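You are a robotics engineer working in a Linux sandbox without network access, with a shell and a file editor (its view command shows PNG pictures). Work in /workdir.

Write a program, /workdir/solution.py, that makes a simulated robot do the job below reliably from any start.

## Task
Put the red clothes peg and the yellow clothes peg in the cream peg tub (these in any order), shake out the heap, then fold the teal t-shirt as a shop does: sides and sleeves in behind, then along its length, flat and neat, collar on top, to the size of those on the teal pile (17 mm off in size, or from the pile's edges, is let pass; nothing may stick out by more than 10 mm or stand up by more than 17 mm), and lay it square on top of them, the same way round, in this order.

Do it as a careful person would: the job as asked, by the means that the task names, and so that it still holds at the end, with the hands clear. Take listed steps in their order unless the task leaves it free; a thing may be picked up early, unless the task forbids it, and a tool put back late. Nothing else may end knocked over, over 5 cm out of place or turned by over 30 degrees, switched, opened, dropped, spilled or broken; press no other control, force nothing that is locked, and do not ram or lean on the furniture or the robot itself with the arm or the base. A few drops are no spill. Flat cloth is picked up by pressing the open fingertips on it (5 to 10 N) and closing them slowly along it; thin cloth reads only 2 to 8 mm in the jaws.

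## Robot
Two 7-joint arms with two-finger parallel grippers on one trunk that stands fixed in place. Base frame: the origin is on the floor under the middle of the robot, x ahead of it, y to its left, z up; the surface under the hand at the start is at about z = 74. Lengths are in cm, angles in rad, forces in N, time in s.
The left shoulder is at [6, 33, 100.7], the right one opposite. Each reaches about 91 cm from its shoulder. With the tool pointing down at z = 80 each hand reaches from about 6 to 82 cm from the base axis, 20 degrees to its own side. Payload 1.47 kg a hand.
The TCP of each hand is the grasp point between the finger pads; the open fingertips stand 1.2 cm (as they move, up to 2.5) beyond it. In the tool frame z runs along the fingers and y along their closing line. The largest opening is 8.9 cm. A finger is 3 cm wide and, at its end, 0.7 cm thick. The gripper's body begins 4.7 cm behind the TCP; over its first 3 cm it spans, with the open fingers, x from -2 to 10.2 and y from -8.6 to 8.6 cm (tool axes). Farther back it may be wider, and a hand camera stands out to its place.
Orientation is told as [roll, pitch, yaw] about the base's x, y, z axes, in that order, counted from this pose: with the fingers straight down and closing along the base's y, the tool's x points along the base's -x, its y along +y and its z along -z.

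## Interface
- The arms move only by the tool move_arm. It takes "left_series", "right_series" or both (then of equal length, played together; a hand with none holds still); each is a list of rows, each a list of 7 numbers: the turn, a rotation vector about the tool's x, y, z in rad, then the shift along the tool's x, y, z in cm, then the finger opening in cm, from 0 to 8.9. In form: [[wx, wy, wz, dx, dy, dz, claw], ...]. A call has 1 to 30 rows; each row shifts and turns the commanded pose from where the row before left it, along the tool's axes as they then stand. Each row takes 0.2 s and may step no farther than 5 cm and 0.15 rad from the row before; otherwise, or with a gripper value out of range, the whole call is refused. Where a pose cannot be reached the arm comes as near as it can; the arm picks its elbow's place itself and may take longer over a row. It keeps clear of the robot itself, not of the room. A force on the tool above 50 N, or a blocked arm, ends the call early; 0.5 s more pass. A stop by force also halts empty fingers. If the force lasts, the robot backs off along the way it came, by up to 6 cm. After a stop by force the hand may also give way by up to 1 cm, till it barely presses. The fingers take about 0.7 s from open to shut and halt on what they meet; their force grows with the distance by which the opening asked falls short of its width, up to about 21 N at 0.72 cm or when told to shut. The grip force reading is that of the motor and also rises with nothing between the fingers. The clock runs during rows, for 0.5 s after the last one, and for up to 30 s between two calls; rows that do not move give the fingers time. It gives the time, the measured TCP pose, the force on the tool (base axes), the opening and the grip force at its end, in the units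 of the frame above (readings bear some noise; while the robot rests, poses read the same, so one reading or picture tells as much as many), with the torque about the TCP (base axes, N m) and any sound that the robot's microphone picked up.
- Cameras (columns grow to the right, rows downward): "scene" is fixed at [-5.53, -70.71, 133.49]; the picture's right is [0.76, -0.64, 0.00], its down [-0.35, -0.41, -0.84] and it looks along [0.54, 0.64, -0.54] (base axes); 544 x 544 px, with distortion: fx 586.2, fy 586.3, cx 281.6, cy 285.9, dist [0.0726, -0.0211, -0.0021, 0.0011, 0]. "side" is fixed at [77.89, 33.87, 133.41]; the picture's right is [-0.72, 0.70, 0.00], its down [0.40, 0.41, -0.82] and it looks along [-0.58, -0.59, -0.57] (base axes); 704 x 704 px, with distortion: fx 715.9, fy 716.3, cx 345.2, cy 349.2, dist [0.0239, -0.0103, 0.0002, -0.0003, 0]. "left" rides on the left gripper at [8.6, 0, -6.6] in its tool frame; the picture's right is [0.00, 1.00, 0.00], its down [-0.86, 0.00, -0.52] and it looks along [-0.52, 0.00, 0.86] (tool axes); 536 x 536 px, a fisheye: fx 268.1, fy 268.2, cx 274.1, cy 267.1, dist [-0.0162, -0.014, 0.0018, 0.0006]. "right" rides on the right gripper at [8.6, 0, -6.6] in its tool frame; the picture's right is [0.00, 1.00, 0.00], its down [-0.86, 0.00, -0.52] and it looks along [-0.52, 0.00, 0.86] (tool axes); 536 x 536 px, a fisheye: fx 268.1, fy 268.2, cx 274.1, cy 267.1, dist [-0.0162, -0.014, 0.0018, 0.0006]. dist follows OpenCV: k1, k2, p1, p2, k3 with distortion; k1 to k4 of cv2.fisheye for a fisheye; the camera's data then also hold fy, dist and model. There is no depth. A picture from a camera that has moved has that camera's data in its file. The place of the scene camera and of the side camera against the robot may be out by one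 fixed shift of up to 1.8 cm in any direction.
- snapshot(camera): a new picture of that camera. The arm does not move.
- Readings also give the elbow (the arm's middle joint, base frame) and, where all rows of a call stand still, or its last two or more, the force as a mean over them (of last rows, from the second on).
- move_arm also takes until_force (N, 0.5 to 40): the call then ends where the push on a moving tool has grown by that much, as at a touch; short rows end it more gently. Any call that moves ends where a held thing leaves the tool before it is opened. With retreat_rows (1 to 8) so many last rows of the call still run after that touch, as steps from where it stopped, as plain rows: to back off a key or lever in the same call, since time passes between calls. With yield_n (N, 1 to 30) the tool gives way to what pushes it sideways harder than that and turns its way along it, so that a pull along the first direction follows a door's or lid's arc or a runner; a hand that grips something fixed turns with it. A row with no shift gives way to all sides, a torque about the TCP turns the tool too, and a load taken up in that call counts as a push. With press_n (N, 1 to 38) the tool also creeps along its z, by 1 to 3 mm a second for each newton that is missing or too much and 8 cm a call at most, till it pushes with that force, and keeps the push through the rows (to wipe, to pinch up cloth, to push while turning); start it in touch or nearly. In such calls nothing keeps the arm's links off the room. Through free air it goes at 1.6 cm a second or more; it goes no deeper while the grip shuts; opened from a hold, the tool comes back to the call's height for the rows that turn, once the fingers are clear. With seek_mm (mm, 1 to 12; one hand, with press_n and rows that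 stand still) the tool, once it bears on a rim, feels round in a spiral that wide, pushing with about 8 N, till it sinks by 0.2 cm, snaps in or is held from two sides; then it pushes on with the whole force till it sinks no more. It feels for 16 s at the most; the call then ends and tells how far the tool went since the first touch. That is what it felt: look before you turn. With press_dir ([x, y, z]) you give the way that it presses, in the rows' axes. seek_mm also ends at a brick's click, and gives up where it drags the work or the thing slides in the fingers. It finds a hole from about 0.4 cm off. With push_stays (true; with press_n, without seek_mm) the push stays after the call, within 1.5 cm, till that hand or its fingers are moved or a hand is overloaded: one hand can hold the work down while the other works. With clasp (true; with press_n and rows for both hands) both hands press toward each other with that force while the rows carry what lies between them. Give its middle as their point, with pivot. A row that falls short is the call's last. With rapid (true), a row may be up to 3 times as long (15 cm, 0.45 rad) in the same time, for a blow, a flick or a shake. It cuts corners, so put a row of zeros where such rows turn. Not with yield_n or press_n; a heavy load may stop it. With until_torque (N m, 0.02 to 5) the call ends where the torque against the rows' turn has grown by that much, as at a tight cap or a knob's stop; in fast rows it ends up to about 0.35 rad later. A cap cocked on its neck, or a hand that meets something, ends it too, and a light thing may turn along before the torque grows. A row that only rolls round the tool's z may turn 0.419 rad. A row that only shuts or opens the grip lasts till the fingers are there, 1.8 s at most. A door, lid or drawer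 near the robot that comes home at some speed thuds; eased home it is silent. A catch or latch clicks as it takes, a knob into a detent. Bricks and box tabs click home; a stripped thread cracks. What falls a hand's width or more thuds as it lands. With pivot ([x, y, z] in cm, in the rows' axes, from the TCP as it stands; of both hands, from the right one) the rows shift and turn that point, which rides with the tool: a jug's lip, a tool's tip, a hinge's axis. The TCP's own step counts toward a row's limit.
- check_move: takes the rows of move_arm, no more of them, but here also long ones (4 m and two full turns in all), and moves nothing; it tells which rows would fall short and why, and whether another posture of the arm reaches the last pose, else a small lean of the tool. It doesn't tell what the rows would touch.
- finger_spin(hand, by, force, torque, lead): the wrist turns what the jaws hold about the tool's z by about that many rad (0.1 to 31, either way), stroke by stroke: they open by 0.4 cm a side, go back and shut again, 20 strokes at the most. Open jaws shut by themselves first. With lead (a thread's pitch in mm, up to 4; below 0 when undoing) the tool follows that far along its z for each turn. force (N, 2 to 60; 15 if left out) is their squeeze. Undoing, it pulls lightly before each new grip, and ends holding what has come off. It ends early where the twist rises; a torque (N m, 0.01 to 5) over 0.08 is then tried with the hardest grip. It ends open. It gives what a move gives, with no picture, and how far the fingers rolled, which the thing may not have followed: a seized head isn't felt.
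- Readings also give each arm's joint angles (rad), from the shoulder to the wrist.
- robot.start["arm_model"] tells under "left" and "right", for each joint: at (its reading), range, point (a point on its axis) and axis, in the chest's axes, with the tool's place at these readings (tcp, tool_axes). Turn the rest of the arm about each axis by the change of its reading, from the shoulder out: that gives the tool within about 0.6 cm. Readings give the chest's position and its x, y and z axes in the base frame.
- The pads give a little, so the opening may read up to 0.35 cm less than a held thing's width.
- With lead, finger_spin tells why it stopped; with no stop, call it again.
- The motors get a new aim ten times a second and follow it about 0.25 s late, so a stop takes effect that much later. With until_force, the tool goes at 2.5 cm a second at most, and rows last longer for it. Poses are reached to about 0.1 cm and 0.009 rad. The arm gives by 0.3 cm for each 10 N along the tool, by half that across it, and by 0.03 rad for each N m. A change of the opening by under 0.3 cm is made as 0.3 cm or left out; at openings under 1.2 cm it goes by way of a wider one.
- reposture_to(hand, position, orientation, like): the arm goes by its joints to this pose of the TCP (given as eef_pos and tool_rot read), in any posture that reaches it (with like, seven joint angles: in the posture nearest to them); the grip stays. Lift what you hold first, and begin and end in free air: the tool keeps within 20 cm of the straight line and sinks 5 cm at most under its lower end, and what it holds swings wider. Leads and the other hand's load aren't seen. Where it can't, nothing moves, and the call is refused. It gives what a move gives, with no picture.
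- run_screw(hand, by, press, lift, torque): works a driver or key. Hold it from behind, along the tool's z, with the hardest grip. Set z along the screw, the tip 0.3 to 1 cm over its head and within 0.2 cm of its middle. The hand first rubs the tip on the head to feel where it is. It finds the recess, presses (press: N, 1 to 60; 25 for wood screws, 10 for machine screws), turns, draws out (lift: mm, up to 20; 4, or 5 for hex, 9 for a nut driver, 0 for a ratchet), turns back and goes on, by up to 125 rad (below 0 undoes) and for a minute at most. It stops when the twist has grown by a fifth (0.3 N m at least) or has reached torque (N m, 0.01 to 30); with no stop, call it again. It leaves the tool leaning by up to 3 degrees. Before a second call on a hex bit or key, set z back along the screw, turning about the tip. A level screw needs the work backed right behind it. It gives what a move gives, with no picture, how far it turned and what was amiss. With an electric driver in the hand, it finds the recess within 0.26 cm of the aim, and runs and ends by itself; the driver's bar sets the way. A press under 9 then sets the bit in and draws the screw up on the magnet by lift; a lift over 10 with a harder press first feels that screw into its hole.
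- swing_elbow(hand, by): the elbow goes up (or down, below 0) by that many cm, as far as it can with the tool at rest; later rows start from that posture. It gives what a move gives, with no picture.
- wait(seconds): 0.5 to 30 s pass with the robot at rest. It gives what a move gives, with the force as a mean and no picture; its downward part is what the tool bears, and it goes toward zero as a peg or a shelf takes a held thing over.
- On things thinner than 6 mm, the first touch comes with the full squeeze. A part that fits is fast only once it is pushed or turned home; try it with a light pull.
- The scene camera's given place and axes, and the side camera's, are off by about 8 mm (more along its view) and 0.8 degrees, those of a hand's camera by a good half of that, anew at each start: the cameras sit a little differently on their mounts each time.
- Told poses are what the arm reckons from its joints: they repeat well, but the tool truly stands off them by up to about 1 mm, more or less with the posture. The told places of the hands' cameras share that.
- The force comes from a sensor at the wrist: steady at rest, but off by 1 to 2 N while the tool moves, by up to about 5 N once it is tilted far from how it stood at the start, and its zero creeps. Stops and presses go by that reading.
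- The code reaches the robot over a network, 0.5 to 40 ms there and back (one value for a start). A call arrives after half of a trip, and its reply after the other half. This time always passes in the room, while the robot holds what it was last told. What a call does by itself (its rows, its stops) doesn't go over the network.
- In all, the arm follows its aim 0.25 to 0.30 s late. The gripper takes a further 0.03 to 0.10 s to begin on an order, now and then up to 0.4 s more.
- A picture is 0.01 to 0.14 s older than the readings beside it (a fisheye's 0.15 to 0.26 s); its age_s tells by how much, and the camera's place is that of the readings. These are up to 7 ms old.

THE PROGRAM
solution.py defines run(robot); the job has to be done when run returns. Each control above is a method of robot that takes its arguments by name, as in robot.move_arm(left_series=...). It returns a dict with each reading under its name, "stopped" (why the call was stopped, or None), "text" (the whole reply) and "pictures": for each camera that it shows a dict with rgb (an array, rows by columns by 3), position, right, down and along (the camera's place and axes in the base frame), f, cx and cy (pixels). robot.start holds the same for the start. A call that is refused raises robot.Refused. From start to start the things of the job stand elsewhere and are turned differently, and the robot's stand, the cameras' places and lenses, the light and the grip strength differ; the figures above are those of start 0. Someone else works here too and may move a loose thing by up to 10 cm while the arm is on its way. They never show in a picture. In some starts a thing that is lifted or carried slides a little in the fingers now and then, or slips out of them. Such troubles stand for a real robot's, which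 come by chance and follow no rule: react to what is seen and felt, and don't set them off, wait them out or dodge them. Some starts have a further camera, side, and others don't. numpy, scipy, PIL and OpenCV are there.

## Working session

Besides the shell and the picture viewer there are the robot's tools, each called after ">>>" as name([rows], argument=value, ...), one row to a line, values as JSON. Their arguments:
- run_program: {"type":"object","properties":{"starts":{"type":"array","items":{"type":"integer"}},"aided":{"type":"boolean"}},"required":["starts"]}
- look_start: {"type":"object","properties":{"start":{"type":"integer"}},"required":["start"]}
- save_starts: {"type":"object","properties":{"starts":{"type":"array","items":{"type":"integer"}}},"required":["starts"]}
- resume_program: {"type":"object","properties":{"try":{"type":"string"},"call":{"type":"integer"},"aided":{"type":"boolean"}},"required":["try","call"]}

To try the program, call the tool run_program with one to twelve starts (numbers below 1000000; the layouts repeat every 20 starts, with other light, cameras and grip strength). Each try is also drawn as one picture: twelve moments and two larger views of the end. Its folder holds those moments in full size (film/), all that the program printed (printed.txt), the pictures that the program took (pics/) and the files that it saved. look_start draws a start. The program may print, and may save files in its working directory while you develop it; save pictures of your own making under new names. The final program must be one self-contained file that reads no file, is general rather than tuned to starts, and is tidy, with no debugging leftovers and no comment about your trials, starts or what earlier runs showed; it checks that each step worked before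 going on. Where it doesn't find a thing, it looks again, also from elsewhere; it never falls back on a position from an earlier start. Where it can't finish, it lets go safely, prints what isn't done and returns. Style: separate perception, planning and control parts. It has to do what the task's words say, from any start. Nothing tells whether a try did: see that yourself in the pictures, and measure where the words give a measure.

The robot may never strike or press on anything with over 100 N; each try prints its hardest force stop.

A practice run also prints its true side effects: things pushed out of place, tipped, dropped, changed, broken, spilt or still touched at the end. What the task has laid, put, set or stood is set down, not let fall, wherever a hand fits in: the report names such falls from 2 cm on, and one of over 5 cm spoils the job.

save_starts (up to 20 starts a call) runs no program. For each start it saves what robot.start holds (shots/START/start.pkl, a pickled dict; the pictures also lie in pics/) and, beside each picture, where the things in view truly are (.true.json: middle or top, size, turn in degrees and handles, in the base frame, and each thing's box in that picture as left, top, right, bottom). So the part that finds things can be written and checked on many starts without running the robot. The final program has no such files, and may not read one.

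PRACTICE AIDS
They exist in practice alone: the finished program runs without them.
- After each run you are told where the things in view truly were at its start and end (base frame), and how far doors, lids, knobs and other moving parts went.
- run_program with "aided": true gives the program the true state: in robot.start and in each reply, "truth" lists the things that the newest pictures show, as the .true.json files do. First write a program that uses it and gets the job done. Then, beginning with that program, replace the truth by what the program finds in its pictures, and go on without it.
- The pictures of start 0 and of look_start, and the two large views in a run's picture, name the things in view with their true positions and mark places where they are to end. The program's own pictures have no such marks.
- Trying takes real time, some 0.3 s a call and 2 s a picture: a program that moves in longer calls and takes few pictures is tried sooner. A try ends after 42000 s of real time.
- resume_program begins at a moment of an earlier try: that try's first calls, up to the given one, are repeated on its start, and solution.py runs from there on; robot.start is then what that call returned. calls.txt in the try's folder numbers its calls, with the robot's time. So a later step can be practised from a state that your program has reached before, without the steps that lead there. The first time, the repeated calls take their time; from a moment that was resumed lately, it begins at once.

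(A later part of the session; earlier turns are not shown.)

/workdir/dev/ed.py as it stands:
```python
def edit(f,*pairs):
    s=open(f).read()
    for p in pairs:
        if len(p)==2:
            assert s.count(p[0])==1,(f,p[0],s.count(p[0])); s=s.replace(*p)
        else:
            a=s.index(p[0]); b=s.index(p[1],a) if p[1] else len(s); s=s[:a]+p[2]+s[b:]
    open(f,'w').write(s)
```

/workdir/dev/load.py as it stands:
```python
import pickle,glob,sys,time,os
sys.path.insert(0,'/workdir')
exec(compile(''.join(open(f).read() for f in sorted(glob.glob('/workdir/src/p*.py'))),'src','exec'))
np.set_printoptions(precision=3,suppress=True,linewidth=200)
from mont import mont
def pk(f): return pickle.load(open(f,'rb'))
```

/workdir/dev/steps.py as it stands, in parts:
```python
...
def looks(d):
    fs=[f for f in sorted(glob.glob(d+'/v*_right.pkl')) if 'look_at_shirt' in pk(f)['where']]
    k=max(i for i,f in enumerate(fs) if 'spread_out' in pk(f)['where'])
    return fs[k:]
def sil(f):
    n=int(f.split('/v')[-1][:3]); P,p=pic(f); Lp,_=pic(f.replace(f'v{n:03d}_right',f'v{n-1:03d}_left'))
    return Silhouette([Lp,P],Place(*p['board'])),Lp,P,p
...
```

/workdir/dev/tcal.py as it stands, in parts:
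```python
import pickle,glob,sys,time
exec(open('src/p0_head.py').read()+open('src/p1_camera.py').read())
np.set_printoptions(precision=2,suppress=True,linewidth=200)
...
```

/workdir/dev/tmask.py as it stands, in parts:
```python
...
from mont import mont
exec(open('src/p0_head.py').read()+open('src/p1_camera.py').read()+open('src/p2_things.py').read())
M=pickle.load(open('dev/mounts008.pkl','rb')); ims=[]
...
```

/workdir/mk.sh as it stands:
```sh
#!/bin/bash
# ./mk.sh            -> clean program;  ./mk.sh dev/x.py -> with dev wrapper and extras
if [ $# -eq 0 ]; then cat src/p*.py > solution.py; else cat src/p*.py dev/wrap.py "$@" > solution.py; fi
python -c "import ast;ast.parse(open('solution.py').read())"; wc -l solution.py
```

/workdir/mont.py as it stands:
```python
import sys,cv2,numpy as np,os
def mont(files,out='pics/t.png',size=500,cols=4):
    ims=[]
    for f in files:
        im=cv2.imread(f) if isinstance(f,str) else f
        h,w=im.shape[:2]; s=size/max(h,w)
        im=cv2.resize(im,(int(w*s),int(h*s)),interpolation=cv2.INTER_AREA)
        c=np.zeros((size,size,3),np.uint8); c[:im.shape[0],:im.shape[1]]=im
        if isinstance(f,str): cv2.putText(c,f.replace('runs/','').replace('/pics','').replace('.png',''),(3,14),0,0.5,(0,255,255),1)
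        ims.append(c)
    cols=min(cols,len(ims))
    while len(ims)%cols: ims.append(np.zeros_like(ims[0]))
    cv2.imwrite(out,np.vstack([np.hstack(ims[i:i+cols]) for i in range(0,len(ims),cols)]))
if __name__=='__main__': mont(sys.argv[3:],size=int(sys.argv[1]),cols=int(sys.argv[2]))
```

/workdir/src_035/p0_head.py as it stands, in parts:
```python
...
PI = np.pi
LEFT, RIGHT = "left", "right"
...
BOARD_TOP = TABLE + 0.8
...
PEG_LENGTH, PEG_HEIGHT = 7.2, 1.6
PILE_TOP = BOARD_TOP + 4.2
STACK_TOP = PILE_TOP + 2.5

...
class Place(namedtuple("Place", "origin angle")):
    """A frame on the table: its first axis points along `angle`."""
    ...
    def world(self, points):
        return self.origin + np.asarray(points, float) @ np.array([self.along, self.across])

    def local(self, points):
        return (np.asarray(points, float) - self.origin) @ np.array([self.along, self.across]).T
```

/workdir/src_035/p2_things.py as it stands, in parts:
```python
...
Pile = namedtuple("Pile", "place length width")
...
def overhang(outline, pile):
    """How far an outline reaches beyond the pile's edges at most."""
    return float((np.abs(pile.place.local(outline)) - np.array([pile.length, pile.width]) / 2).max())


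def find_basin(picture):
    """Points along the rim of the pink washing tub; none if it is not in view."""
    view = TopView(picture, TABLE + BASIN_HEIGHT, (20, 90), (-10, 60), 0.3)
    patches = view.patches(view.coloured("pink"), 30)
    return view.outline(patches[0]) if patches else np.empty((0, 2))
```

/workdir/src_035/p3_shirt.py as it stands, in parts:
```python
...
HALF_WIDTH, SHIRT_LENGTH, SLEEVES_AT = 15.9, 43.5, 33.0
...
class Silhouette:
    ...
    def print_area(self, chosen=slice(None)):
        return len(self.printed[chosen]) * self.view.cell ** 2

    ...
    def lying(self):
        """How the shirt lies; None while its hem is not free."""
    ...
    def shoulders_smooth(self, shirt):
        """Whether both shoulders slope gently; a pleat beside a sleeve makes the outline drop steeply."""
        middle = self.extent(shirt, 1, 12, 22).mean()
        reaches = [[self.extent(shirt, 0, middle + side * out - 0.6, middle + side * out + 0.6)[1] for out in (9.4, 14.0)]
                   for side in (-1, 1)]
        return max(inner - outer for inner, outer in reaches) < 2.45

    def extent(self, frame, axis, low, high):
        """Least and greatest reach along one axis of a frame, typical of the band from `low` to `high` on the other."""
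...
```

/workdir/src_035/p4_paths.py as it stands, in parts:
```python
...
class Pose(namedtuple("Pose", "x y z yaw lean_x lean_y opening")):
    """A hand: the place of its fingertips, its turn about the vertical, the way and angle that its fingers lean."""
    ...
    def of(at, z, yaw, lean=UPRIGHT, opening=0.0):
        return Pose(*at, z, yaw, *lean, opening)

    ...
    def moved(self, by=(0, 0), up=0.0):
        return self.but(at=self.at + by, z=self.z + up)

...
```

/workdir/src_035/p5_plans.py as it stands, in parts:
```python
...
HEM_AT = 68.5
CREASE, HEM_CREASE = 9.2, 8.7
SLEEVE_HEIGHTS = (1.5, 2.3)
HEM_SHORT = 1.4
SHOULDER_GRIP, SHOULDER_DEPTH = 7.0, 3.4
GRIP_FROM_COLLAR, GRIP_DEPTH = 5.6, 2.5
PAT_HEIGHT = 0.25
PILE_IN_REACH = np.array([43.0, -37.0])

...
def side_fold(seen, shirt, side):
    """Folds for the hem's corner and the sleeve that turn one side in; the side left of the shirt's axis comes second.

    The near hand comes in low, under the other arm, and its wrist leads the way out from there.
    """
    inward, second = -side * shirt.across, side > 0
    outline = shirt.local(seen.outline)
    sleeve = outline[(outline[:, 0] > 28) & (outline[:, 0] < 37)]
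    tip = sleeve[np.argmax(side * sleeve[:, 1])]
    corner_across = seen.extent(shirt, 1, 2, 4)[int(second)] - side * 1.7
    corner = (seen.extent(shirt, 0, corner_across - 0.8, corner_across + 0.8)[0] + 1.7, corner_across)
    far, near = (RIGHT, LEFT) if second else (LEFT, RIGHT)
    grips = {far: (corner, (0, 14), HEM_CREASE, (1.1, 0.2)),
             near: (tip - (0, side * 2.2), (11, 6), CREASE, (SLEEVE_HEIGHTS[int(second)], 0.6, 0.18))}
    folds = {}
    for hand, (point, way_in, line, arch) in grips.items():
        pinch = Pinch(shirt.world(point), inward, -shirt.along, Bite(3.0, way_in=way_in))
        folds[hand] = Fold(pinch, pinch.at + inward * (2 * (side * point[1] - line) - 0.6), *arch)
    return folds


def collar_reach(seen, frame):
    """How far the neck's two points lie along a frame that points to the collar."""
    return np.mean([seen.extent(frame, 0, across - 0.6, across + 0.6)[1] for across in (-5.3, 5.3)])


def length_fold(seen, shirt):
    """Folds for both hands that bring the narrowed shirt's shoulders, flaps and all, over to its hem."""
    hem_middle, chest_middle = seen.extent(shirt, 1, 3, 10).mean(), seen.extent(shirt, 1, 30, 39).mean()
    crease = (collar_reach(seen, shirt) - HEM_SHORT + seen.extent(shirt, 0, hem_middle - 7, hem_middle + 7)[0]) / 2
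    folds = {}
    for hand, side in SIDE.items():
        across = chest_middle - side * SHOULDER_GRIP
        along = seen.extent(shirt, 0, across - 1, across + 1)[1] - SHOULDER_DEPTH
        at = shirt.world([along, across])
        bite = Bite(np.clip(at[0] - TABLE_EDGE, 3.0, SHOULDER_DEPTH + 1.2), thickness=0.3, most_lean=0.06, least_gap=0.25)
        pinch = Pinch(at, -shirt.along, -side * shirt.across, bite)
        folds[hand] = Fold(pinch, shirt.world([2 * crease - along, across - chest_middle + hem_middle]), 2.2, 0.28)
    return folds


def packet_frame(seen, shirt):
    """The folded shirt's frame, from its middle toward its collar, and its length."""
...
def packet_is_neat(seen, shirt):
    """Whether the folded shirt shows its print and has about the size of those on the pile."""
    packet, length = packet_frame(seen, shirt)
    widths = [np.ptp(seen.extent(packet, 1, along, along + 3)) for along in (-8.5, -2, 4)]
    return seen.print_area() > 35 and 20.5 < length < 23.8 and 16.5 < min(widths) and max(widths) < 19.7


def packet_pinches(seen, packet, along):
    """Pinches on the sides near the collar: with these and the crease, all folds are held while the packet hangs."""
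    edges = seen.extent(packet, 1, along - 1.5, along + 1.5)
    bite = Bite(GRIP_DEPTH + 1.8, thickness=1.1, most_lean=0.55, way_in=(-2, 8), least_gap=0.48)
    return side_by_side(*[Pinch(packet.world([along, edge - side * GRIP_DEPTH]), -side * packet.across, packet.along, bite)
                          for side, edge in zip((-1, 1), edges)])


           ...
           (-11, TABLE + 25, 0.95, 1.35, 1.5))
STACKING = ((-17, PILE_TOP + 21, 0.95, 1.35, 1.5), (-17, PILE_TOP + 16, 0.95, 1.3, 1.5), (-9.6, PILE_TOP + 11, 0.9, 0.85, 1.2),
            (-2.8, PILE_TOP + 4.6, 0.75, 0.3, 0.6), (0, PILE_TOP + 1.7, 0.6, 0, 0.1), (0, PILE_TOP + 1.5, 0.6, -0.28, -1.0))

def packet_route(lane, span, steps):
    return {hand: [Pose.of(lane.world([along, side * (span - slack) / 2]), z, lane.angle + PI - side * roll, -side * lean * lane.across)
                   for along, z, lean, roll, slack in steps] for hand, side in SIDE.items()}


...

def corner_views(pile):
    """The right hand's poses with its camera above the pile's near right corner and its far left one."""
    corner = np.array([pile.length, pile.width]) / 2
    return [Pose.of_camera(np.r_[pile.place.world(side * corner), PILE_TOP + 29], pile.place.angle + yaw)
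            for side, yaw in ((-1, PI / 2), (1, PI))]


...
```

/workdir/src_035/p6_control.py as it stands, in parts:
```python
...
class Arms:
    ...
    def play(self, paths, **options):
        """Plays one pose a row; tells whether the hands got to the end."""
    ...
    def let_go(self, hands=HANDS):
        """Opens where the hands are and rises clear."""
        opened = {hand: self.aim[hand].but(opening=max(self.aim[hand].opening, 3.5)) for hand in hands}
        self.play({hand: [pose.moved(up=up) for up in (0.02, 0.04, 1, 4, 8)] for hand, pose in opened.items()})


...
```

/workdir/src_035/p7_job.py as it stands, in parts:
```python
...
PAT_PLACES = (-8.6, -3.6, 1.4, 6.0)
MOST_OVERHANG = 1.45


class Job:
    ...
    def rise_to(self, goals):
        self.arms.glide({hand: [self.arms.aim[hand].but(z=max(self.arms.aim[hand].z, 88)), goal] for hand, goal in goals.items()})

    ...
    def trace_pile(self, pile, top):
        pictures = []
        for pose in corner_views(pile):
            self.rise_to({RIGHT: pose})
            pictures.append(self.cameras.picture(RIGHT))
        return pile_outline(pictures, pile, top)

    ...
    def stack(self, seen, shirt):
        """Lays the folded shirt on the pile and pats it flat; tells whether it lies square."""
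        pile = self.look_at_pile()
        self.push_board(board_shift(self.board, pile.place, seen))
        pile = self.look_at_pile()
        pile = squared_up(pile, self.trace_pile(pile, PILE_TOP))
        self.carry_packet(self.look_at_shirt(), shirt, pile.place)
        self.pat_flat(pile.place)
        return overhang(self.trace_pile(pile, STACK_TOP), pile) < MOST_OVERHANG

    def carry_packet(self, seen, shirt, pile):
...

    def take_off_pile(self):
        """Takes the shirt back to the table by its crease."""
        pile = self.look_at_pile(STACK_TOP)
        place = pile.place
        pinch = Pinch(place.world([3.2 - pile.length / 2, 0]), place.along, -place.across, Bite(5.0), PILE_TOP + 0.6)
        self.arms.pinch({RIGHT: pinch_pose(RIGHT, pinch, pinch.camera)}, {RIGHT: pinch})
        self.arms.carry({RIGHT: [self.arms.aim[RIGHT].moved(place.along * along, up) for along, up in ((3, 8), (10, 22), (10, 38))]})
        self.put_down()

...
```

```bash
cd /workdir; ls shots | tr '\n' ' '; cat > /tmp/a.py <<'E'
exec(open('/workdir/dev/steps.py').read().split("if __name__=='__main__':\n    run")[0])
import json
seen=set()
for d in sorted(glob.glob('runs/035_start*'))+sorted(glob.glob('runs/030_start*'))+sorted(glob.glob('runs/024_start*'))+sorted(glob.glob('runs/017_start*')):
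    n=int(d.split('start')[1])%20
    if n in seen: continue
    for f in sorted(glob.glob(d+'/v*_right.pkl')):
        T=pk(f).get('truth') or []
        pl=[t for t in T if 'folded' in t['name'] and t['centre'][2]>77.3]; tb=[t for t in T if 'peg tub' in t['name']]
        if pl and tb:
            P=Place(np.array(pl[0]['centre'][:2]),np.radians(pl[0]['yaw']+90)); B=Place(np.array(tb[0]['centre'][:2]),np.radians(tb[0]['yaw']))
            c=P.local(B.world(4.75*np.array([(1,1),(1,-1),(-1,-1),(-1,1)])))
            print(n,P.local(B.origin).round(1),'nearest corner',c[c[:,1].argmin()].round(1),tb[0].get('foot_top_z'),pl[0]['size']); seen.add(n); break
E
python /tmp/a.py
cat > /tmp/b.py <<'E'
exec(open('/workdir/dev/steps.py').read().split("if __name__=='__main__':\n    run")[0])
for d in sorted(glob.glob('runs/035_start*'))+sorted(glob.glob('runs/030_start*')):
    fs=looks(d)
    if len(fs)<4: continue
    S=[sil(f)[0] for f in fs[:2]]; fr=S[0].lying().place; s=d[5:]
    for side,seen in zip((-1,1),S):
        o=fr.local(seen.outline)
        for lo,hi in ((28,37),(31.5,36)):
            sl=o[(o[:,0]>lo)&(o[:,0]<hi)]; s+=f' {sl[np.argmax(side*sl[:,1])].round(1)}'
        s+=' |'
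    print(s)
E
python /tmp/b.py
```

```text
0 1 10 11 12 13 14 15 16 17 18 19 2 3 4 5 6 7 8 9 035_start132 [ 30.8 -24.6] [ 31.6 -23.9] | [30.6 18.7] [31.6 18.5] |
035_start134 [ 31.1 -23.6] [ 31.7 -23.4] | [28.1 18. ] [32.9 17.8] |
035_start141 [ 31.9 -23. ] [ 31.9 -23. ] | [28.2 20.5] [31.6 19.6] |
035_start143 [ 34.  -24.8] [ 34.  -24.8] | [28.  20.2] [31.6 19.8] |
035_start145 [ 30.2 -22.4] [ 31.5 -22.1] | [28.2 19.3] [31.6 18.1] |
035_start148 [ 33.5 -22.1] [ 33.5 -22.1] | [31.7 19.1] [31.7 19.1] |
035_start151 [ 32.7 -24.4] [ 32.7 -24.4] | [28.4 20.1] [32.  19.6] |
035_start152 [ 30.7 -22.8] [ 31.6 -22.8] | [29.8 21.9] [31.8 21.4] |
035_start153 [ 34.2 -20.6] [ 34.2 -20.6] | [33.8 19.1] [33.8 19.1] |
035_start154 [ 36.3 -19.5] [ 35.9 -19.5] | [28.1 20.3] [31.5 19.8] |
035_start171 [ 30.4 -23.5] [ 31.6 -23.1] | [28.5 20.3] [33.2 19.8] |
035_start174 [ 31.9 -23.5] [ 31.9 -23.5] | [35.1 17.8] [35.1 17.8] |
030_start120 [ 32.9 -24.2] [ 32.9 -24.2] | [33.4 18.1] [33.4 18.1] |
030_start122 [ 30.1 -20.4] [ 31.6 -19.9] | [33.8 19. ] [33.8 19. ] |
030_start123 [ 36.9 -18.6] [ 35.9 -18.5] | [31.8 19.1] [31.8 19.1] |
030_start126 [ 33.3 -23.4] [ 33.3 -23.4] | [34.1 22.5] [34.1 22.5] |
030_start127 [ 30.9 -20.6] [ 33.3 -20.4] | [29.7 19.9] [31.6 19.4] |
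030_start132 [ 33.7 -22.1] [ 33.7 -22.1] | [29.1 18.7] [31.5 18.7] |
030_start133 [ 33.4 -24.6] [ 33.4 -24.6] | [28.4 18.4] [33.2 18.2] |
030_start134 [ 33.2 -22.5] [ 33.2 -22.5] | [28.1 18.7] [31.6 17.7] |
030_start135 [ 35.6 -20.4] [ 35.6 -20.4] | [35.2 19. ] [35.2 19. ] |
030_start136 [ 33.2 -23.5] [ 33.2 -23.5] | [30.7 18.6] [31.6 18.6] |
030_start139 [ 33.5 -23.4] [ 33.5 -23.4] | [28.1 19.2] [31.6 18.1] |Traceback (most recent call last):
  File "/tmp/a.py", line 11, in <module>
    P=Place(np.array(pl[0]['centre'][:2]),np.radians(pl[0]['yaw']+90)); B=Place(np.array(tb[0]['centre'][:2]),np.radians(tb[0]['yaw']))
                                                                                         ~~~~~^^^^^^^^^^
KeyError: 'centre'
```

```bash
cd /workdir; python - <<'E'
import json,glob
for t in json.load(open(glob.glob('shots/0/pics/*scene*.true.json')[0])) : print(t)
E
```

```text
time_s
things
```

```bash
cd /workdir; cat > /tmp/a.py <<'E'
exec(open('/workdir/dev/load.py').read())
import json
for n in range(20):
    T=sum([json.load(open(f))['things'] for f in glob.glob(f'shots/{n}/pics/*.true.json')],[])
    pl=[t for t in T if 'folded' in t['name'] and t['centre'][2]>77.3]; tb=[t for t in T if 'peg tub' in t['name']]
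    if n==0: print(tb[0])
    if pl and tb:
        P=Place(np.array(pl[0]['centre'][:2]),np.radians(pl[0]['yaw']+90)); t=tb[0]; key=[k for k in t if k in('centre','middle','top','rim','opening')]
        c=[v for k,v in t.items() if isinstance(v,list) and len(v)==3 and k!='size'][0]
        B=Place(np.array(c[:2]),np.radians(t.get('yaw',0)))
        cs=P.local(B.world(4.75*np.array([(1,1),(1,-1),(-1,-1),(-1,1)])))
        print(n,P.local(B.origin).round(1),t.get('yaw'),'nearest corner',cs[cs[:,1].argmin()].round(1),pl[0]['size'])
E
python /tmp/a.py
```

```text
{'name': 'peg tub', 'top': [50.6, -34.5, 75.2], 'size': [8.9, 8.9], 'yaw': -90.0}
0 [ 7.8 18. ] -90.0 nearest corner [12.5 13.1] [18.9, 22.9, 2.1]
1 [ 8. 18.] -99.0 nearest corner [12.5 13.1] [18.9, 22.9, 2.1]
2 [ 7.9 18. ] -89.0 nearest corner [12.6 13.2] [18.9, 22.9, 2.1]
3 [ 7.9 18. ] -91.0 nearest corner [12.6 13.2] [18.9, 22.9, 2.1]
4 [ 8.  17.9] -92.0 nearest corner [12.7 13.1] [18.9, 22.9, 2.1]
5 [ 7.9 18. ] -84.0 nearest corner [12.6 13.1] [18.9, 22.9, 2.1]
6 [ 8. 18.] -95.0 nearest corner [12.6 13.2] [18.9, 22.9, 2.1]
7 [ 7.8 18.1] -87.0 nearest corner [12.4 13.3] [18.9, 22.9, 2.1]
8 [ 8.  17.9] -88.0 nearest corner [12.5 13. ] [18.9, 22.9, 2.1]
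9 [ 7.8 17.9] -89.0 nearest corner [12.5 13.1] [18.9, 22.9, 2.1]
10 [ 7.9 18. ] -89.0 nearest corner [12.6 13.2] [18.9, 22.9, 2.1]
11 [ 7.7 18. ] -89.0 nearest corner [12.4 13.2] [18.9, 22.9, 2.1]
12 [ 7.8 18.1] -90.0 nearest corner [12.5 13.2] [18.9, 22.9, 2.1]
13 [ 7.9 18.1] -96.0 nearest corner [12.5 13.2] [18.9, 22.9, 2.1]
14 [ 7.9 18.1] -96.0 nearest corner [12.5 13.2] [18.9, 22.9, 2.1]
15 [ 8.  17.9] -80.0 nearest corner [12.6 13.1] [18.9, 22.9, 2.1]
16 [ 7.9 18. ] -89.0 nearest corner [12.6 13.2] [18.9, 22.9, 2.1]
17 [ 7.9 18.1] -86.0 nearest corner [12.6 13.2] [18.9, 22.9, 2.1]
18 [ 8.  17.9] -87.0 nearest corner [12.6 13.1] [18.9, 22.9, 2.1]
19 [ 8. 18.] -87.0 nearest corner [12.6 13.2] [18.9, 22.9, 2.1]
```

```bash
cd /workdir; cat > /tmp/e.py <<'E'
exec(open('dev/ed.py').read())
edit('src/p0_head.py',
("""PILE_TOP = BOARD_TOP + 4.2
""","""PILE_LENGTH, PILE_WIDTH, PILE_TOP = 22.9, 18.9, BOARD_TOP + 4.2
"""))
edit('src/p2_things.py',
("""def find_basin(picture):""","""def bulges(outline, pile, side):
    \"\"\"How far an outline reaches beyond one side of the pile, for each finger's width along it.\"\"\"
    along, across = pile.place.local(outline).T
    return {at: (side * across[np.abs(along - at) < 1.5]).max(initial=0) - pile.width / 2 for at in np.arange(-9.5, 9, 3)}


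def find_basin(picture):"""))
edit('src/p3_shirt.py',("for inner, outer in reaches) < 2.45","for inner, outer in reaches) < 3.3"))
edit('src/p5_plans.py',
("""CREASE, HEM_CREASE = 9.2, 8.7
SLEEVE_HEIGHTS = (1.5, 2.3)
HEM_SHORT = 1.4
""","""CREASE, HEM_CREASE = PILE_WIDTH / 2, PILE_WIDTH / 2 - 0.5
SLEEVE_HEIGHTS = (1.5, 2.3)
"""),
("GRIP_FROM_COLLAR, GRIP_DEPTH = 5.6, 2.5\nPAT_HEIGHT = 0.25\n","GRIP_FROM_COLLAR, GRIP_DEPTH = 5.9, 2.5\nPAT_HEIGHT = 0.25\nLEAST_BULGE, DROOPING_BULGE = 0.6, 1.1\n"),
("sleeve = outline[(outline[:, 0] > 28) & (outline[:, 0] < 37)]","sleeve = outline[(outline[:, 0] > SLEEVES_AT - 1.5) & (outline[:, 0] < SLEEVES_AT + 3)]"),
("[int(second)] - side * 1.7","[int(second)] - side * 2.0"),
("    crease = (collar_reach(seen, shirt) - HEM_SHORT + seen.extent(shirt, 0, hem_middle - 7, hem_middle + 7)[0]) / 2\n","    crease = collar_reach(seen, shirt) - PILE_LENGTH - 0.2\n"),
('''    """Whether the folded shirt shows its print and has about the size of those on the pile."""''',"def packet_pinches",
'''    """Whether the folded shirt shows its print and has about the size of those on the pile, with nothing sticking out."""
    packet, length = packet_frame(seen, shirt)
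    widths = np.array([np.ptp(seen.extent(packet, 1, along, along + 3)) for along in (-8.5, -2, 4)])
    fits = abs(length - PILE_LENGTH) < 1.8 and -2.0 < min(widths - PILE_WIDTH) and max(widths - PILE_WIDTH) < 1.4
    return fits and seen.print_area() > 35 and overhang(seen.outline, Pile(packet, PILE_LENGTH, PILE_WIDTH)) < 1.7


'''),
('''def corner_views(pile):''','''def nudge_path(outline, pile, side):
    """The right hand's way, fingers shut, to push in the three largest bulges of one side; empty if it has none.

    A large bulge droops, so it is pushed from lower down, except at the far end, where the tub stands.
    """
    sizes, path = bulges(outline, pile, side), []
    for along in sorted(at for at in sorted(sizes, key=sizes.get)[-3:] if sizes[at] > LEAST_BULGE):
        z, stop = (PILE_TOP - 0.6, 0.95) if sizes[along] > DROOPING_BULGE and along < 1 else (PILE_TOP + 0.2, 0.5)
        start, above = sizes[along] + 1.4, PILE_TOP + 3
        steps = ((start, above), (start, z + 0.6), (start - 0.1, z), ((start + stop) / 2, z), (stop, z), (stop, z),
                 (stop + 0.3, z), (start, z + 0.3), (start, above))
        path += [Pose.of(pile.place.world([along, side * (pile.width / 2 + out)]), level, pile.place.angle + PI) for out, level in steps]
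    return path


def corner_views(pile):'''))
edit('src/p7_job.py',
("MOST_OVERHANG = 1.45\n","NUDGE_ROUNDS = 2\nNEAT_OVERHANG, MOST_OVERHANG, MOST_TO_NUDGE = 0.8, 1.35, 2.1\n"),
("        return overhang(self.trace_pile(pile, STACK_TOP), pile) < MOST_OVERHANG\n","        return self.straighten_sides(pile) < MOST_OVERHANG\n"),
('''    def take_off_pile(self):''','''    def straighten_sides(self, pile):
        """Pushes in what bulges over the pile's sides; gives how far the shirt then overhangs."""
        outline = self.trace_pile(pile, STACK_TOP)
        for _ in range(NUDGE_ROUNDS):
            paths = [path for path in (nudge_path(outline, pile, side) for side in (-1, 1)) if path]
            if not paths or not NEAT_OVERHANG < overhang(outline, pile) < MOST_TO_NUDGE:
                break
            for path in paths:
                self.rise_to({RIGHT: path[0].moved(up=3)})
                if not self.arms.play({RIGHT: path}):
                    self.arms.let_go([RIGHT])
            outline = self.trace_pile(pile, STACK_TOP)
        return overhang(outline, pile)

    def take_off_pile(self):'''))
E
python /tmp/e.py; cat > /tmp/b.py <<'E'
exec(open('/workdir/dev/steps.py').read().split("if __name__=='__main__':\n    run")[0])
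for d in sorted(glob.glob('runs/035_start*'))+sorted(glob.glob('runs/030_start*')):
    fs=looks(d)
    if len(fs)<4: continue
    fr=sil(fs[0])[0].lying().place; S=sil(fs[3])[0]; pf,L=packet_frame(S,fr); o=pf.local(S.outline)
    s=f"{d[5:]} L {L:.1f} w {[round(np.ptp(S.extent(pf,1,a,a+3)),1) for a in (-8.5,-2,4)]} max across {o[:,1].min():.1f} {o[:,1].max():.1f} along {o[:,0].min():.1f} {o[:,0].max():.1f} over {overhang(S.outline,Pile(pf,PILE_LENGTH,PILE_WIDTH)):.2f} print {S.print_area():.0f} {packet_is_neat(S,fr)}"
    ps=sorted(glob.glob(d+'/p*.pk'))
    if len(ps)>1:
        p=pk(ps[1]); pile=Pile(Place(*p['pile'][0]),*p['pile'][1:]); s+=f" -> {overhang(p['outline'],pile):.2f} nudges {[len(nudge_path(p['outline'],pile,k))//9 for k in (-1,1)]}"
    print(s.replace('np.float64',''))
E
python /tmp/b.py
```

```text
035_start132 L 20.7 w [(17.3), (17.1), (17.2)] max across -8.7 8.7 along -10.4 11.1 over -0.36 print 55 False -> 0.36 nudges [0, 0]
035_start134 L 21.6 w [(17.3), (17.1), (16.6)] max across -8.7 8.7 along -11.0 11.1 over -0.39 print 51 False -> 0.58 nudges [0, 0]
035_start141 L 21.0 w [(17.6), (17.9), (17.7)] max across -9.2 9.3 along -10.6 11.3 over -0.15 print 53 False -> 0.73 nudges [2, 2]
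035_start143 L 21.2 w [(17.8), (17.6), (17.3)] max across -9.0 9.1 along -10.8 11.1 over -0.31 print 54 True -> 0.51 nudges [0, 0]
035_start145 L 21.7 w [(18.0), (18.0), (17.6)] max across -9.1 9.1 along -11.2 11.0 over -0.29 print 56 True -> 0.53 nudges [0, 0]
035_start148 L 20.9 w [(17.5), (17.8), (17.4)] max across -8.9 9.0 along -10.7 11.3 over -0.18 print 50 False -> 0.61 nudges [0, 1]
035_start151 L 21.1 w [(17.6), (17.6), (17.3)] max across -8.9 8.9 along -10.8 11.2 over -0.24 print 54 True -> 0.90 nudges [0, 3]
035_start152 L 21.2 w [(18.5), (18.3), (17.9)] max across -9.3 9.4 along -10.8 10.8 over -0.06 print 54 True -> 0.93 nudges [0, 3]
035_start153 L 21.8 w [(16.9), (17.3), (17.1)] max across -8.7 8.7 along -11.1 11.6 over 0.12 print 49 True -> 0.41 nudges [0, 0]
035_start154 L 21.1 w [(18.3), (20.0), (18.5)] max across -11.2 9.7 along -10.9 11.7 over 1.75 print 54 False -> 2.68 nudges [3, 3]
035_start171 L 21.8 w [(17.8), (18.0), (17.8)] max across -9.1 9.0 along -11.1 11.2 over -0.25 print 53 True -> 0.55 nudges [0, 0]
035_start174 L 21.8 w [(20.0), (19.2), (18.6)] max across -10.0 10.0 along -11.0 11.6 over 0.55 print 54 True -> 1.70 nudges [3, 3]
030_start120 L 22.0 w [(18.2), (18.1), (17.5)] max across -9.2 9.1 along -11.2 11.3 over -0.18 print 54 True -> 0.49 nudges [0, 0]
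030_start122 L 21.2 w [(18.2), (17.9), (17.8)] max across -9.1 9.2 along -10.8 11.4 over -0.09 print 50 True -> 0.47 nudges [0, 0]
030_start123 L 21.7 w [(18.0), (17.7), (17.0)] max across -9.0 9.0 along -11.1 11.2 over -0.29 print 52 True -> 0.99 nudges [2, 0]
030_start126 L 21.4 w [(18.5), (18.6), (18.2)] max across -9.5 9.3 along -10.8 11.6 over 0.10 print 51 True -> 0.91 nudges [3, 0]
030_start127 L 21.7 w [(18.6), (18.7), (18.6)] max across -9.4 9.4 along -11.0 11.7 over 0.22 print 50 True -> 0.85 nudges [2, 0]
030_start132 L 21.0 w [(18.0), (18.9), (18.3)] max across -9.3 9.8 along -10.7 11.6 over 0.37 print 48 False -> 1.21 nudges [3, 3]
030_start133 L 22.5 w [(18.8), (18.6), (18.4)] max across -9.4 9.9 along -11.4 12.6 over 1.13 print 54 True -> 1.28 nudges [3, 3]
030_start134 L 21.4 w [(19.0), (20.0), (18.3)] max across -9.5 10.7 along -11.0 11.9 over 1.22 print 44 True -> 1.72 nudges [2, 3]
030_start135 L 21.6 w [(18.5), (18.6), (18.6)] max across -9.4 9.4 along -10.9 11.5 over 0.02 print 49 True -> 0.92 nudges [3, 0]
030_start136 L 21.0 w [(18.0), (18.3), (18.0)] max across -9.3 9.2 along -10.6 11.1 over -0.20 print 51 False -> 1.25 nudges [3, 0]
030_start139 L 21.6 w [(19.2), (18.5), (17.8)] max across -9.6 9.6 along -11.0 11.1 over 0.16 print 51 True -> 0.83 nudges [2, 2]
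```

```bash
cd /workdir; cat > /tmp/e.py <<'E'
exec(open('dev/ed.py').read())
edit('src/p5_plans.py',
("Pile(packet, PILE_LENGTH, PILE_WIDTH)) < 1.7","Pile(packet, PILE_LENGTH, PILE_WIDTH)) < 1.5"),
("STACKING = (","\n\n\ndef packet_route",
"""STACKING = ((-17.2, PILE_TOP + 21, 0.95, 1.35, 1.5), (-17.2, PILE_TOP + 16, 0.95, 1.3, 1.5), (-9.8, PILE_TOP + 11, 0.9, 0.85, 1.2),
            (-3.0, PILE_TOP + 4.6, 0.75, 0.3, 0.6), (-0.2, PILE_TOP + 1.7, 0.6, 0, 0.1), (-0.2, PILE_TOP + 1.5, 0.6, -0.28, -1.0))"""))
E
python /tmp/e.py; cat dev/mock2.py; diff -r src src_035
```

```text
"""mock2.py start : runs solution.py on pictures of 030_start133, chosen by what asks for them"""
import glob
exec(open('/workdir/dev/mock.py').read().split("for n in sys.argv")[0])
ps=[(f,pickle.load(open(f,'rb'))) for f in sorted(glob.glob('/workdir/runs/030_start133/v*.pkl'))]
def of(tag,cam,no=()): return [p for f,p in ps if p['where'][-1]==tag and f.endswith(cam+'.pkl') and not any(x in p['where'] for x in no)]
seq={(t,c):of(t,c) for t in ('look_at_shirt','trace_pile','survey') for c in ('left','right')}
for c in ('left','right'):
    s=seq['look_at_shirt',c]; seq['look_at_shirt',c]=s[:4]+[s[4] if 0 else s[3]]*0+[s[1]]*0+s[3:]
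seq['look_at_board','right']=of('look_at_board','right')
mounts={c:[p for f,p in ps if f.endswith(c+'.pkl')][-1]['mount'] for c in ('left','right')}
def snap(s,camera):
    f=sys._getframe(1); names=[]
    while f: names.append(f.f_code.co_name); f=f.f_back
    tag=next((n for n in names if (n,camera) in seq),None)
    if camera not in mounts: return dict(pictures={camera:s.start['pictures'][camera]})
    q=seq[tag,camera] if tag else seq['look_at_shirt',camera][-1:]
    return dict(pictures={camera:q.pop(0) if len(q)>1 else q[0]})
Mock.snapshot=snap
n=sys.argv[1]; os.makedirs(f'/tmp/mock_start{n}',exist_ok=True); os.chdir(f'/tmp/mock_start{n}')
g={}; exec(compile(src,'solution.py','exec'),g)
def cal(s,h,shots): s.mounts[h]=mounts[h]
g['Cameras'].calibrate=cal
_g=g['Arms'].gap; g['Arms'].gap=lambda s,h: .7 if h in s.aim and s.aim[h].opening==0 else _g(s,h)
sm=g['Silhouette'].shoulders_smooth
g['run'](Mock())
diff -r src/p0_head.py src_035/p0_head.py
29c29
< PILE_LENGTH, PILE_WIDTH, PILE_TOP = 22.9, 18.9, BOARD_TOP + 4.2
---
> PILE_TOP = BOARD_TOP + 4.2
diff -r src/p2_things.py src_035/p2_things.py
126,131d125
< def bulges(outline, pile, side):
<     """How far an outline reaches beyond one side of the pile, for each finger's width along it."""
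<     along, across = pile.place.local(outline).T
<     return {at: (side * across[np.abs(along - at) < 1.5]).max(initial=0) - pile.width / 2 for at in np.arange(-9.5, 9, 3)}
< 
< 
diff -r src/p3_shirt.py src_035/p3_shirt.py
90c90
<         return max(inner - outer for inner, outer in reaches) < 3.3
---
>         return max(inner - outer for inner, outer in reaches) < 2.45
diff -r src/p5_plans.py src_035/p5_plans.py
15c15
< CREASE, HEM_CREASE = PILE_WIDTH / 2, PILE_WIDTH / 2 - 0.5
---
> CREASE, HEM_CREASE = 9.2, 8.7
16a17
> HEM_SHORT = 1.4
18c19
< GRIP_FROM_COLLAR, GRIP_DEPTH = 5.9, 2.5
---
> GRIP_FROM_COLLAR, GRIP_DEPTH = 5.6, 2.5
20d20
< LEAST_BULGE, DROOPING_BULGE = 0.6, 1.1
170c170
<     sleeve = outline[(outline[:, 0] > SLEEVES_AT - 1.5) & (outline[:, 0] < SLEEVES_AT + 3)]
---
>     sleeve = outline[(outline[:, 0] > 28) & (outline[:, 0] < 37)]
172c172
<     corner_across = seen.extent(shirt, 1, 2, 4)[int(second)] - side * 2.0
---
>     corner_across = seen.extent(shirt, 1, 2, 4)[int(second)] - side * 1.7
192c192
<     crease = collar_reach(seen, shirt) - PILE_LENGTH - 0.2
---
>     crease = (collar_reach(seen, shirt) - HEM_SHORT + seen.extent(shirt, 0, hem_middle - 7, hem_middle + 7)[0]) / 2
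214c214
<     """Whether the folded shirt shows its print and has about the size of those on the pile, with nothing sticking out."""
---
>     """Whether the folded shirt shows its print and has about the size of those on the pile."""
216,218c216,217
<     widths = np.array([np.ptp(seen.extent(packet, 1, along, along + 3)) for along in (-8.5, -2, 4)])
<     fits = abs(length - PILE_LENGTH) < 1.8 and -2.0 < min(widths - PILE_WIDTH) and max(widths - PILE_WIDTH) < 1.4
<     return fits and seen.print_area() > 35 and overhang(seen.outline, Pile(packet, PILE_LENGTH, PILE_WIDTH)) < 1.5
---
>     widths = [np.ptp(seen.extent(packet, 1, along, along + 3)) for along in (-8.5, -2, 4)]
>     return seen.print_area() > 35 and 20.5 < length < 23.8 and 16.5 < min(widths) and max(widths) < 19.7
233,234c232,233
< STACKING = ((-17.2, PILE_TOP + 21, 0.95, 1.35, 1.5), (-17.2, PILE_TOP + 16, 0.95, 1.3, 1.5), (-9.8, PILE_TOP + 11, 0.9, 0.85, 1.2),
<             (-3.0, PILE_TOP + 4.6, 0.75, 0.3, 0.6), (-0.2, PILE_TOP + 1.7, 0.6, 0, 0.1), (-0.2, PILE_TOP + 1.5, 0.6, -0.28, -1.0))
---
> STACKING = ((-17, PILE_TOP + 21, 0.95, 1.35, 1.5), (-17, PILE_TOP + 16, 0.95, 1.3, 1.5), (-9.6, PILE_TOP + 11, 0.9, 0.85, 1.2),
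>             (-2.8, PILE_TOP + 4.6, 0.75, 0.3, 0.6), (0, PILE_TOP + 1.7, 0.6, 0, 0.1), (0, PILE_TOP + 1.5, 0.6, -0.28, -1.0))
253,267d251
< 
< 
< def nudge_path(outline, pile, side):
<     """The right hand's way, fingers shut, to push in the three largest bulges of one side; empty if it has none.
< 
<     A large bulge droops, so it is pushed from lower down, except at the far end, where the tub stands.
<     """
<     sizes, path = bulges(outline, pile, side), []
<     for along in sorted(at for at in sorted(sizes, key=sizes.get)[-3:] if sizes[at] > LEAST_BULGE):
<         z, stop = (PILE_TOP - 0.6, 0.95) if sizes[along] > DROOPING_BULGE and along < 1 else (PILE_TOP + 0.2, 0.5)
<         start, above = sizes[along] + 1.4, PILE_TOP + 3
<         steps = ((start, above), (start, z + 0.6), (start - 0.1, z), ((start + stop) / 2, z), (stop, z), (stop, z),
<                  (stop + 0.3, z), (start, z + 0.3), (start, above))
<         path += [Pose.of(pile.place.world([along, side * (pile.width / 2 + out)]), level, pile.place.angle + PI) for out, level in steps]
<     return path
diff -r src/p7_job.py src_035/p7_job.py
14,15c14
< NUDGE_ROUNDS = 2
< NEAT_OVERHANG, MOST_OVERHANG, MOST_TO_NUDGE = 0.8, 1.35, 2.1
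---
> MOST_OVERHANG = 1.45
263c262
<         return self.straighten_sides(pile) < MOST_OVERHANG
---
>         return overhang(self.trace_pile(pile, STACK_TOP), pile) < MOST_OVERHANG
284,297d282
< 
<     def straighten_sides(self, pile):
<         """Pushes in what bulges over the pile's sides; gives how far the shirt then overhangs."""
<         outline = self.trace_pile(pile, STACK_TOP)
<         for _ in range(NUDGE_ROUNDS):
<             paths = [path for path in (nudge_path(outline, pile, side) for side in (-1, 1)) if path]
<             if not paths or not NEAT_OVERHANG < overhang(outline, pile) < MOST_TO_NUDGE:
<                 break
<             for path in paths:
<                 self.rise_to({RIGHT: path[0].moved(up=3)})
<                 if not self.arms.play({RIGHT: path}):
<                     self.arms.let_go([RIGHT])
<             outline = self.trace_pile(pile, STACK_TOP)
<         return overhang(outline, pile)
```

```bash
cd /workdir; echo > dev/none.py; ./mk.sh dev/none.py; time python dev/mock2.py 151 2>&1 | tail -5; grep -v "^#.*snap" /tmp/mock_start151/log.txt | cut -c1-170 | tail -42
```

```text
1555 solution.py
Not done: the board is not back in its place
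#153 t=167.6 rt=0 n=8 stack/carry_packet L[67.6, -1.0, 76.9] F[0.0, 0.0, 0.0] g4.3 j[0.8,0.0,0.1,1.7,-0.0,1.4,-2.3] R[65.1, -19.4, 76.9] F[0.0, 0.0, 0.0] g4.3 j[-1.3,-0.5
#154 t=169.7 rt=0 n=8 stack/carry_packet L[67.4, -2.2, 77.0] F[0.0, 0.0, 0.0] g0.3 j[0.8,0.0,0.1,1.7,-0.0,1.4,-2.3] R[65.2, -18.2, 77.0] F[0.0, 0.0, 0.0] g0.3 j[-1.3,-0.5
#159 t=173.0 rt=0 n=14 stack/carry_packet L[56.5, -0.7, 100.7] F[0.0, 0.0, 0.0] g0.3 j[0.8,0.0,0.1,1.7,-0.0,1.4,-2.3] R[54.3, -16.7, 100.7] F[0.0, 0.0, 0.0] g0.3 j[-1.3,-
#164 t=176.9 rt=0 n=17 stack/carry_packet L[31.2, -34.4, 101.4] F[0.0, 0.0, 0.0] g0.3 j[0.8,0.0,0.1,1.7,-0.0,1.4,-2.3] R[29.5, -50.4, 101.4] F[0.0, 0.0, 0.0] g0.3 j[-1.3,
#169 t=181.0 rt=0 n=18 stack/carry_packet L[48.2, -35.5, 82.5] F[0.0, 0.0, 0.0] g0.3 j[0.8,0.0,0.1,1.7,-0.0,1.4,-2.3] R[46.4, -52.8, 82.5] F[0.0, 0.0, 0.0] g0.3 j[-1.3,-0
#174 t=182.7 rt=0 n=6 stack/carry_packet L[48.5, -32.5, 93.9] F[0.0, 0.0, 0.0] g5.0 j[0.8,0.0,0.1,1.7,-0.0,1.4,-2.3] R[46.1, -55.8, 93.9] F[0.0, 0.0, 0.0] g5.0 j[-1.3,-0.
#179 t=185.0 rt=0 n=9 stack/pat_flat L[42.0, 18.0, 112.0] F[0.0, 0.0, 0.0] g8.9 e[10, 28, 130] R[34.2, -38.1, 87.0] F[0.0, 0.0, 0.0] g4.5 e[7, -23, 129]  
#180 t=188.5 rt=0 n=15 stack/pat_flat R[33.2, -47.4, 87.0] F[0.0, 0.0, 0.0] g4.5 e[7, -23, 129]  
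#181 t=192.4 rt=0 n=17 stack/pat_flat R[38.2, -47.9, 87.0] F[0.0, 0.0, 0.0] g4.5 e[7, -23, 129]  
#182 t=196.3 rt=0 n=17 stack/pat_flat R[43.2, -48.4, 87.0] F[0.0, 0.0, 0.0] g4.5 e[7, -23, 129]  
#183 t=200.2 rt=0 n=17 stack/pat_flat R[47.8, -48.9, 87.0] F[0.0, 0.0, 0.0] g4.5 e[7, -23, 129]  
#184 t=202.3 rt=0 n=8 straighten_sides/trace_pile R[31.1, -42.9, 101.4] F[0.0, 0.0, 0.0] g8.9 e[7, -23, 129]  
#187 t=204.4 rt=0 n=8 straighten_sides/trace_pile R[45.8, -34.9, 101.4] F[0.0, 0.0, 0.0] g8.9 e[7, -23, 129]  
#190 t=205.9 rt=0 n=5 stack/straighten_sides R[31.6, -54.3, 87.5] F[0.0, 0.0, 0.0] g0.3 e[7, -23, 129]  
#191 t=211.8 rt=0 n=27 stack/straighten_sides R[37.6, -54.8, 84.5] F[0.0, 0.0, 0.0] g0.3 e[7, -23, 129]  
#193 t=213.3 rt=0 n=5 stack/straighten_sides R[33.9, -31.6, 87.4] F[0.0, 0.0, 0.0] g0.3 e[7, -23, 129]  
#195 t=219.2 rt=0 n=27 stack/straighten_sides R[39.9, -32.3, 84.4] F[0.0, 0.0, 0.0] g0.3 e[7, -23, 129]  
#197 t=221.5 rt=0 n=9 straighten_sides/trace_pile R[31.1, -42.9, 101.4] F[0.0, 0.0, 0.0] g8.9 e[7, -23, 129]  
#201 t=223.6 rt=0 n=8 straighten_sides/trace_pile R[45.8, -34.9, 101.4] F[0.0, 0.0, 0.0] g8.9 e[7, -23, 129]  
#204 t=224.9 rt=0 n=4 stack/straighten_sides R[34.6, -54.5, 87.5] F[0.0, 0.0, 0.0] g0.3 e[7, -23, 129]  
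#205 t=230.8 rt=0 n=27 stack/straighten_sides R[40.6, -55.2, 84.5] F[0.0, 0.0, 0.0] g0.3 e[7, -23, 129]  
#207 t=232.3 rt=0 n=5 stack/straighten_sides R[42.9, -32.4, 87.4] F[0.0, 0.0, 0.0] g0.3 e[7, -23, 129]  
#209 t=238.2 rt=0 n=27 stack/straighten_sides R[48.9, -33.0, 84.4] F[0.0, 0.0, 0.0] g0.3 e[7, -23, 129]  
#211 t=240.5 rt=0 n=9 straighten_sides/trace_pile R[31.1, -42.9, 101.4] F[0.0, 0.0, 0.0] g8.9 e[7, -23, 129]  
#215 t=242.6 rt=0 n=8 straighten_sides/trace_pile R[45.8, -34.9, 101.4] F[0.0, 0.0, 0.0] g8.9 e[7, -23, 129]  
#218 t=245.1 rt=0 n=10 put_board_back/push_board R[45.7, -16.9, 75.4] F[0.0, 0.0, 0.0] g8.9 e[7, -23, 129]  
#219 t=248.4 rt=0 n=14 put_board_back/push_board R[42.4, -34.9, 75.4] F[0.0, 0.0, 0.0] g8.9 e[7, -23, 129]  
#220 t=249.5 rt=0 n=3 put_board_back/push_board R[42.6, -32.9, 91.4] F[0.0, 0.0, 0.0] g8.9 e[7, -23, 129]  
#221 t=251.4 rt=0 n=7 put_board_back/look_at_board L[42.0, 18.0, 112.0] F[0.0, 0.0, 0.0] g8.9 e[10, 28, 130] R[40.8, -37.2, 105.4] F[0.0, 0.0, 0.0] g8.9 e[7, -23, 129]  
   > find_board Place(origin=array([ 43.36, -36.97]), angle=np.float64(-0.10808218335709321))
#223 t=253.9 rt=0 n=10 put_board_back/push_board R[45.6, -16.6, 75.4] F[0.0, 0.0, 0.0] g8.9 e[7, -23, 129]  
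#224 t=257.2 rt=0 n=14 put_board_back/push_board R[42.2, -34.8, 75.4] F[0.0, 0.0, 0.0] g8.9 e[7, -23, 129]  
#225 t=258.3 rt=0 n=3 put_board_back/push_board R[42.4, -32.9, 91.4] F[0.0, 0.0, 0.0] g8.9 e[7, -23, 129]  
#226 t=260.2 rt=0 n=7 put_board_back/look_at_board L[42.0, 18.0, 112.0] F[0.0, 0.0, 0.0] g8.9 e[10, 28, 130] R[40.8, -37.0, 105.4] F[0.0, 0.0, 0.0] g8.9 e[7, -23, 129]  
   > find_board Place(origin=array([ 43.13, -36.78]), angle=np.float64(-0.10533386785890894))
#228 t=262.7 rt=0 n=10 put_board_back/push_board R[45.3, -16.4, 75.4] F[0.0, 0.0, 0.0] g8.9 e[7, -23, 129]  
#229 t=266.0 rt=0 n=14 put_board_back/push_board R[42.1, -34.8, 75.4] F[0.0, 0.0, 0.0] g8.9 e[7, -23, 129]  
#230 t=267.1 rt=0 n=3 put_board_back/push_board R[42.4, -32.9, 91.4] F[0.0, 0.0, 0.0] g8.9 e[7, -23, 129]  
#231 t=269.0 rt=0 n=7 put_board_back/look_at_board L[42.0, 18.0, 112.0] F[0.0, 0.0, 0.0] g8.9 e[10, 28, 130] R[40.5, -36.8, 105.4] F[0.0, 0.0, 0.0] g8.9 e[7, -23, 129]  
   > find_board Place(origin=array([ 43.42, -36.87]), angle=np.float64(-0.10557042099815041))
#233 t=270.5 rt=0 n=5 - L[42.0, 18.0, 120.0] F[0.0, 0.0, 0.0] g8.9 e[10, 28, 130] R[40.5, -36.8, 113.4] F[0.0, 0.0, 0.0] g8.9 e[7, -23, 129]  
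END 4
real	0m4.088s
user	0m4.141s
sys	0m0.204s
```

```bash
cd /workdir; ./mk.sh; rm -rf src_036; cp -r src src_036; cp solution.py src_036/solution_036.py; python -m pyflakes solution.py 2>/dev/null
```

```text
1471 solution.py
```

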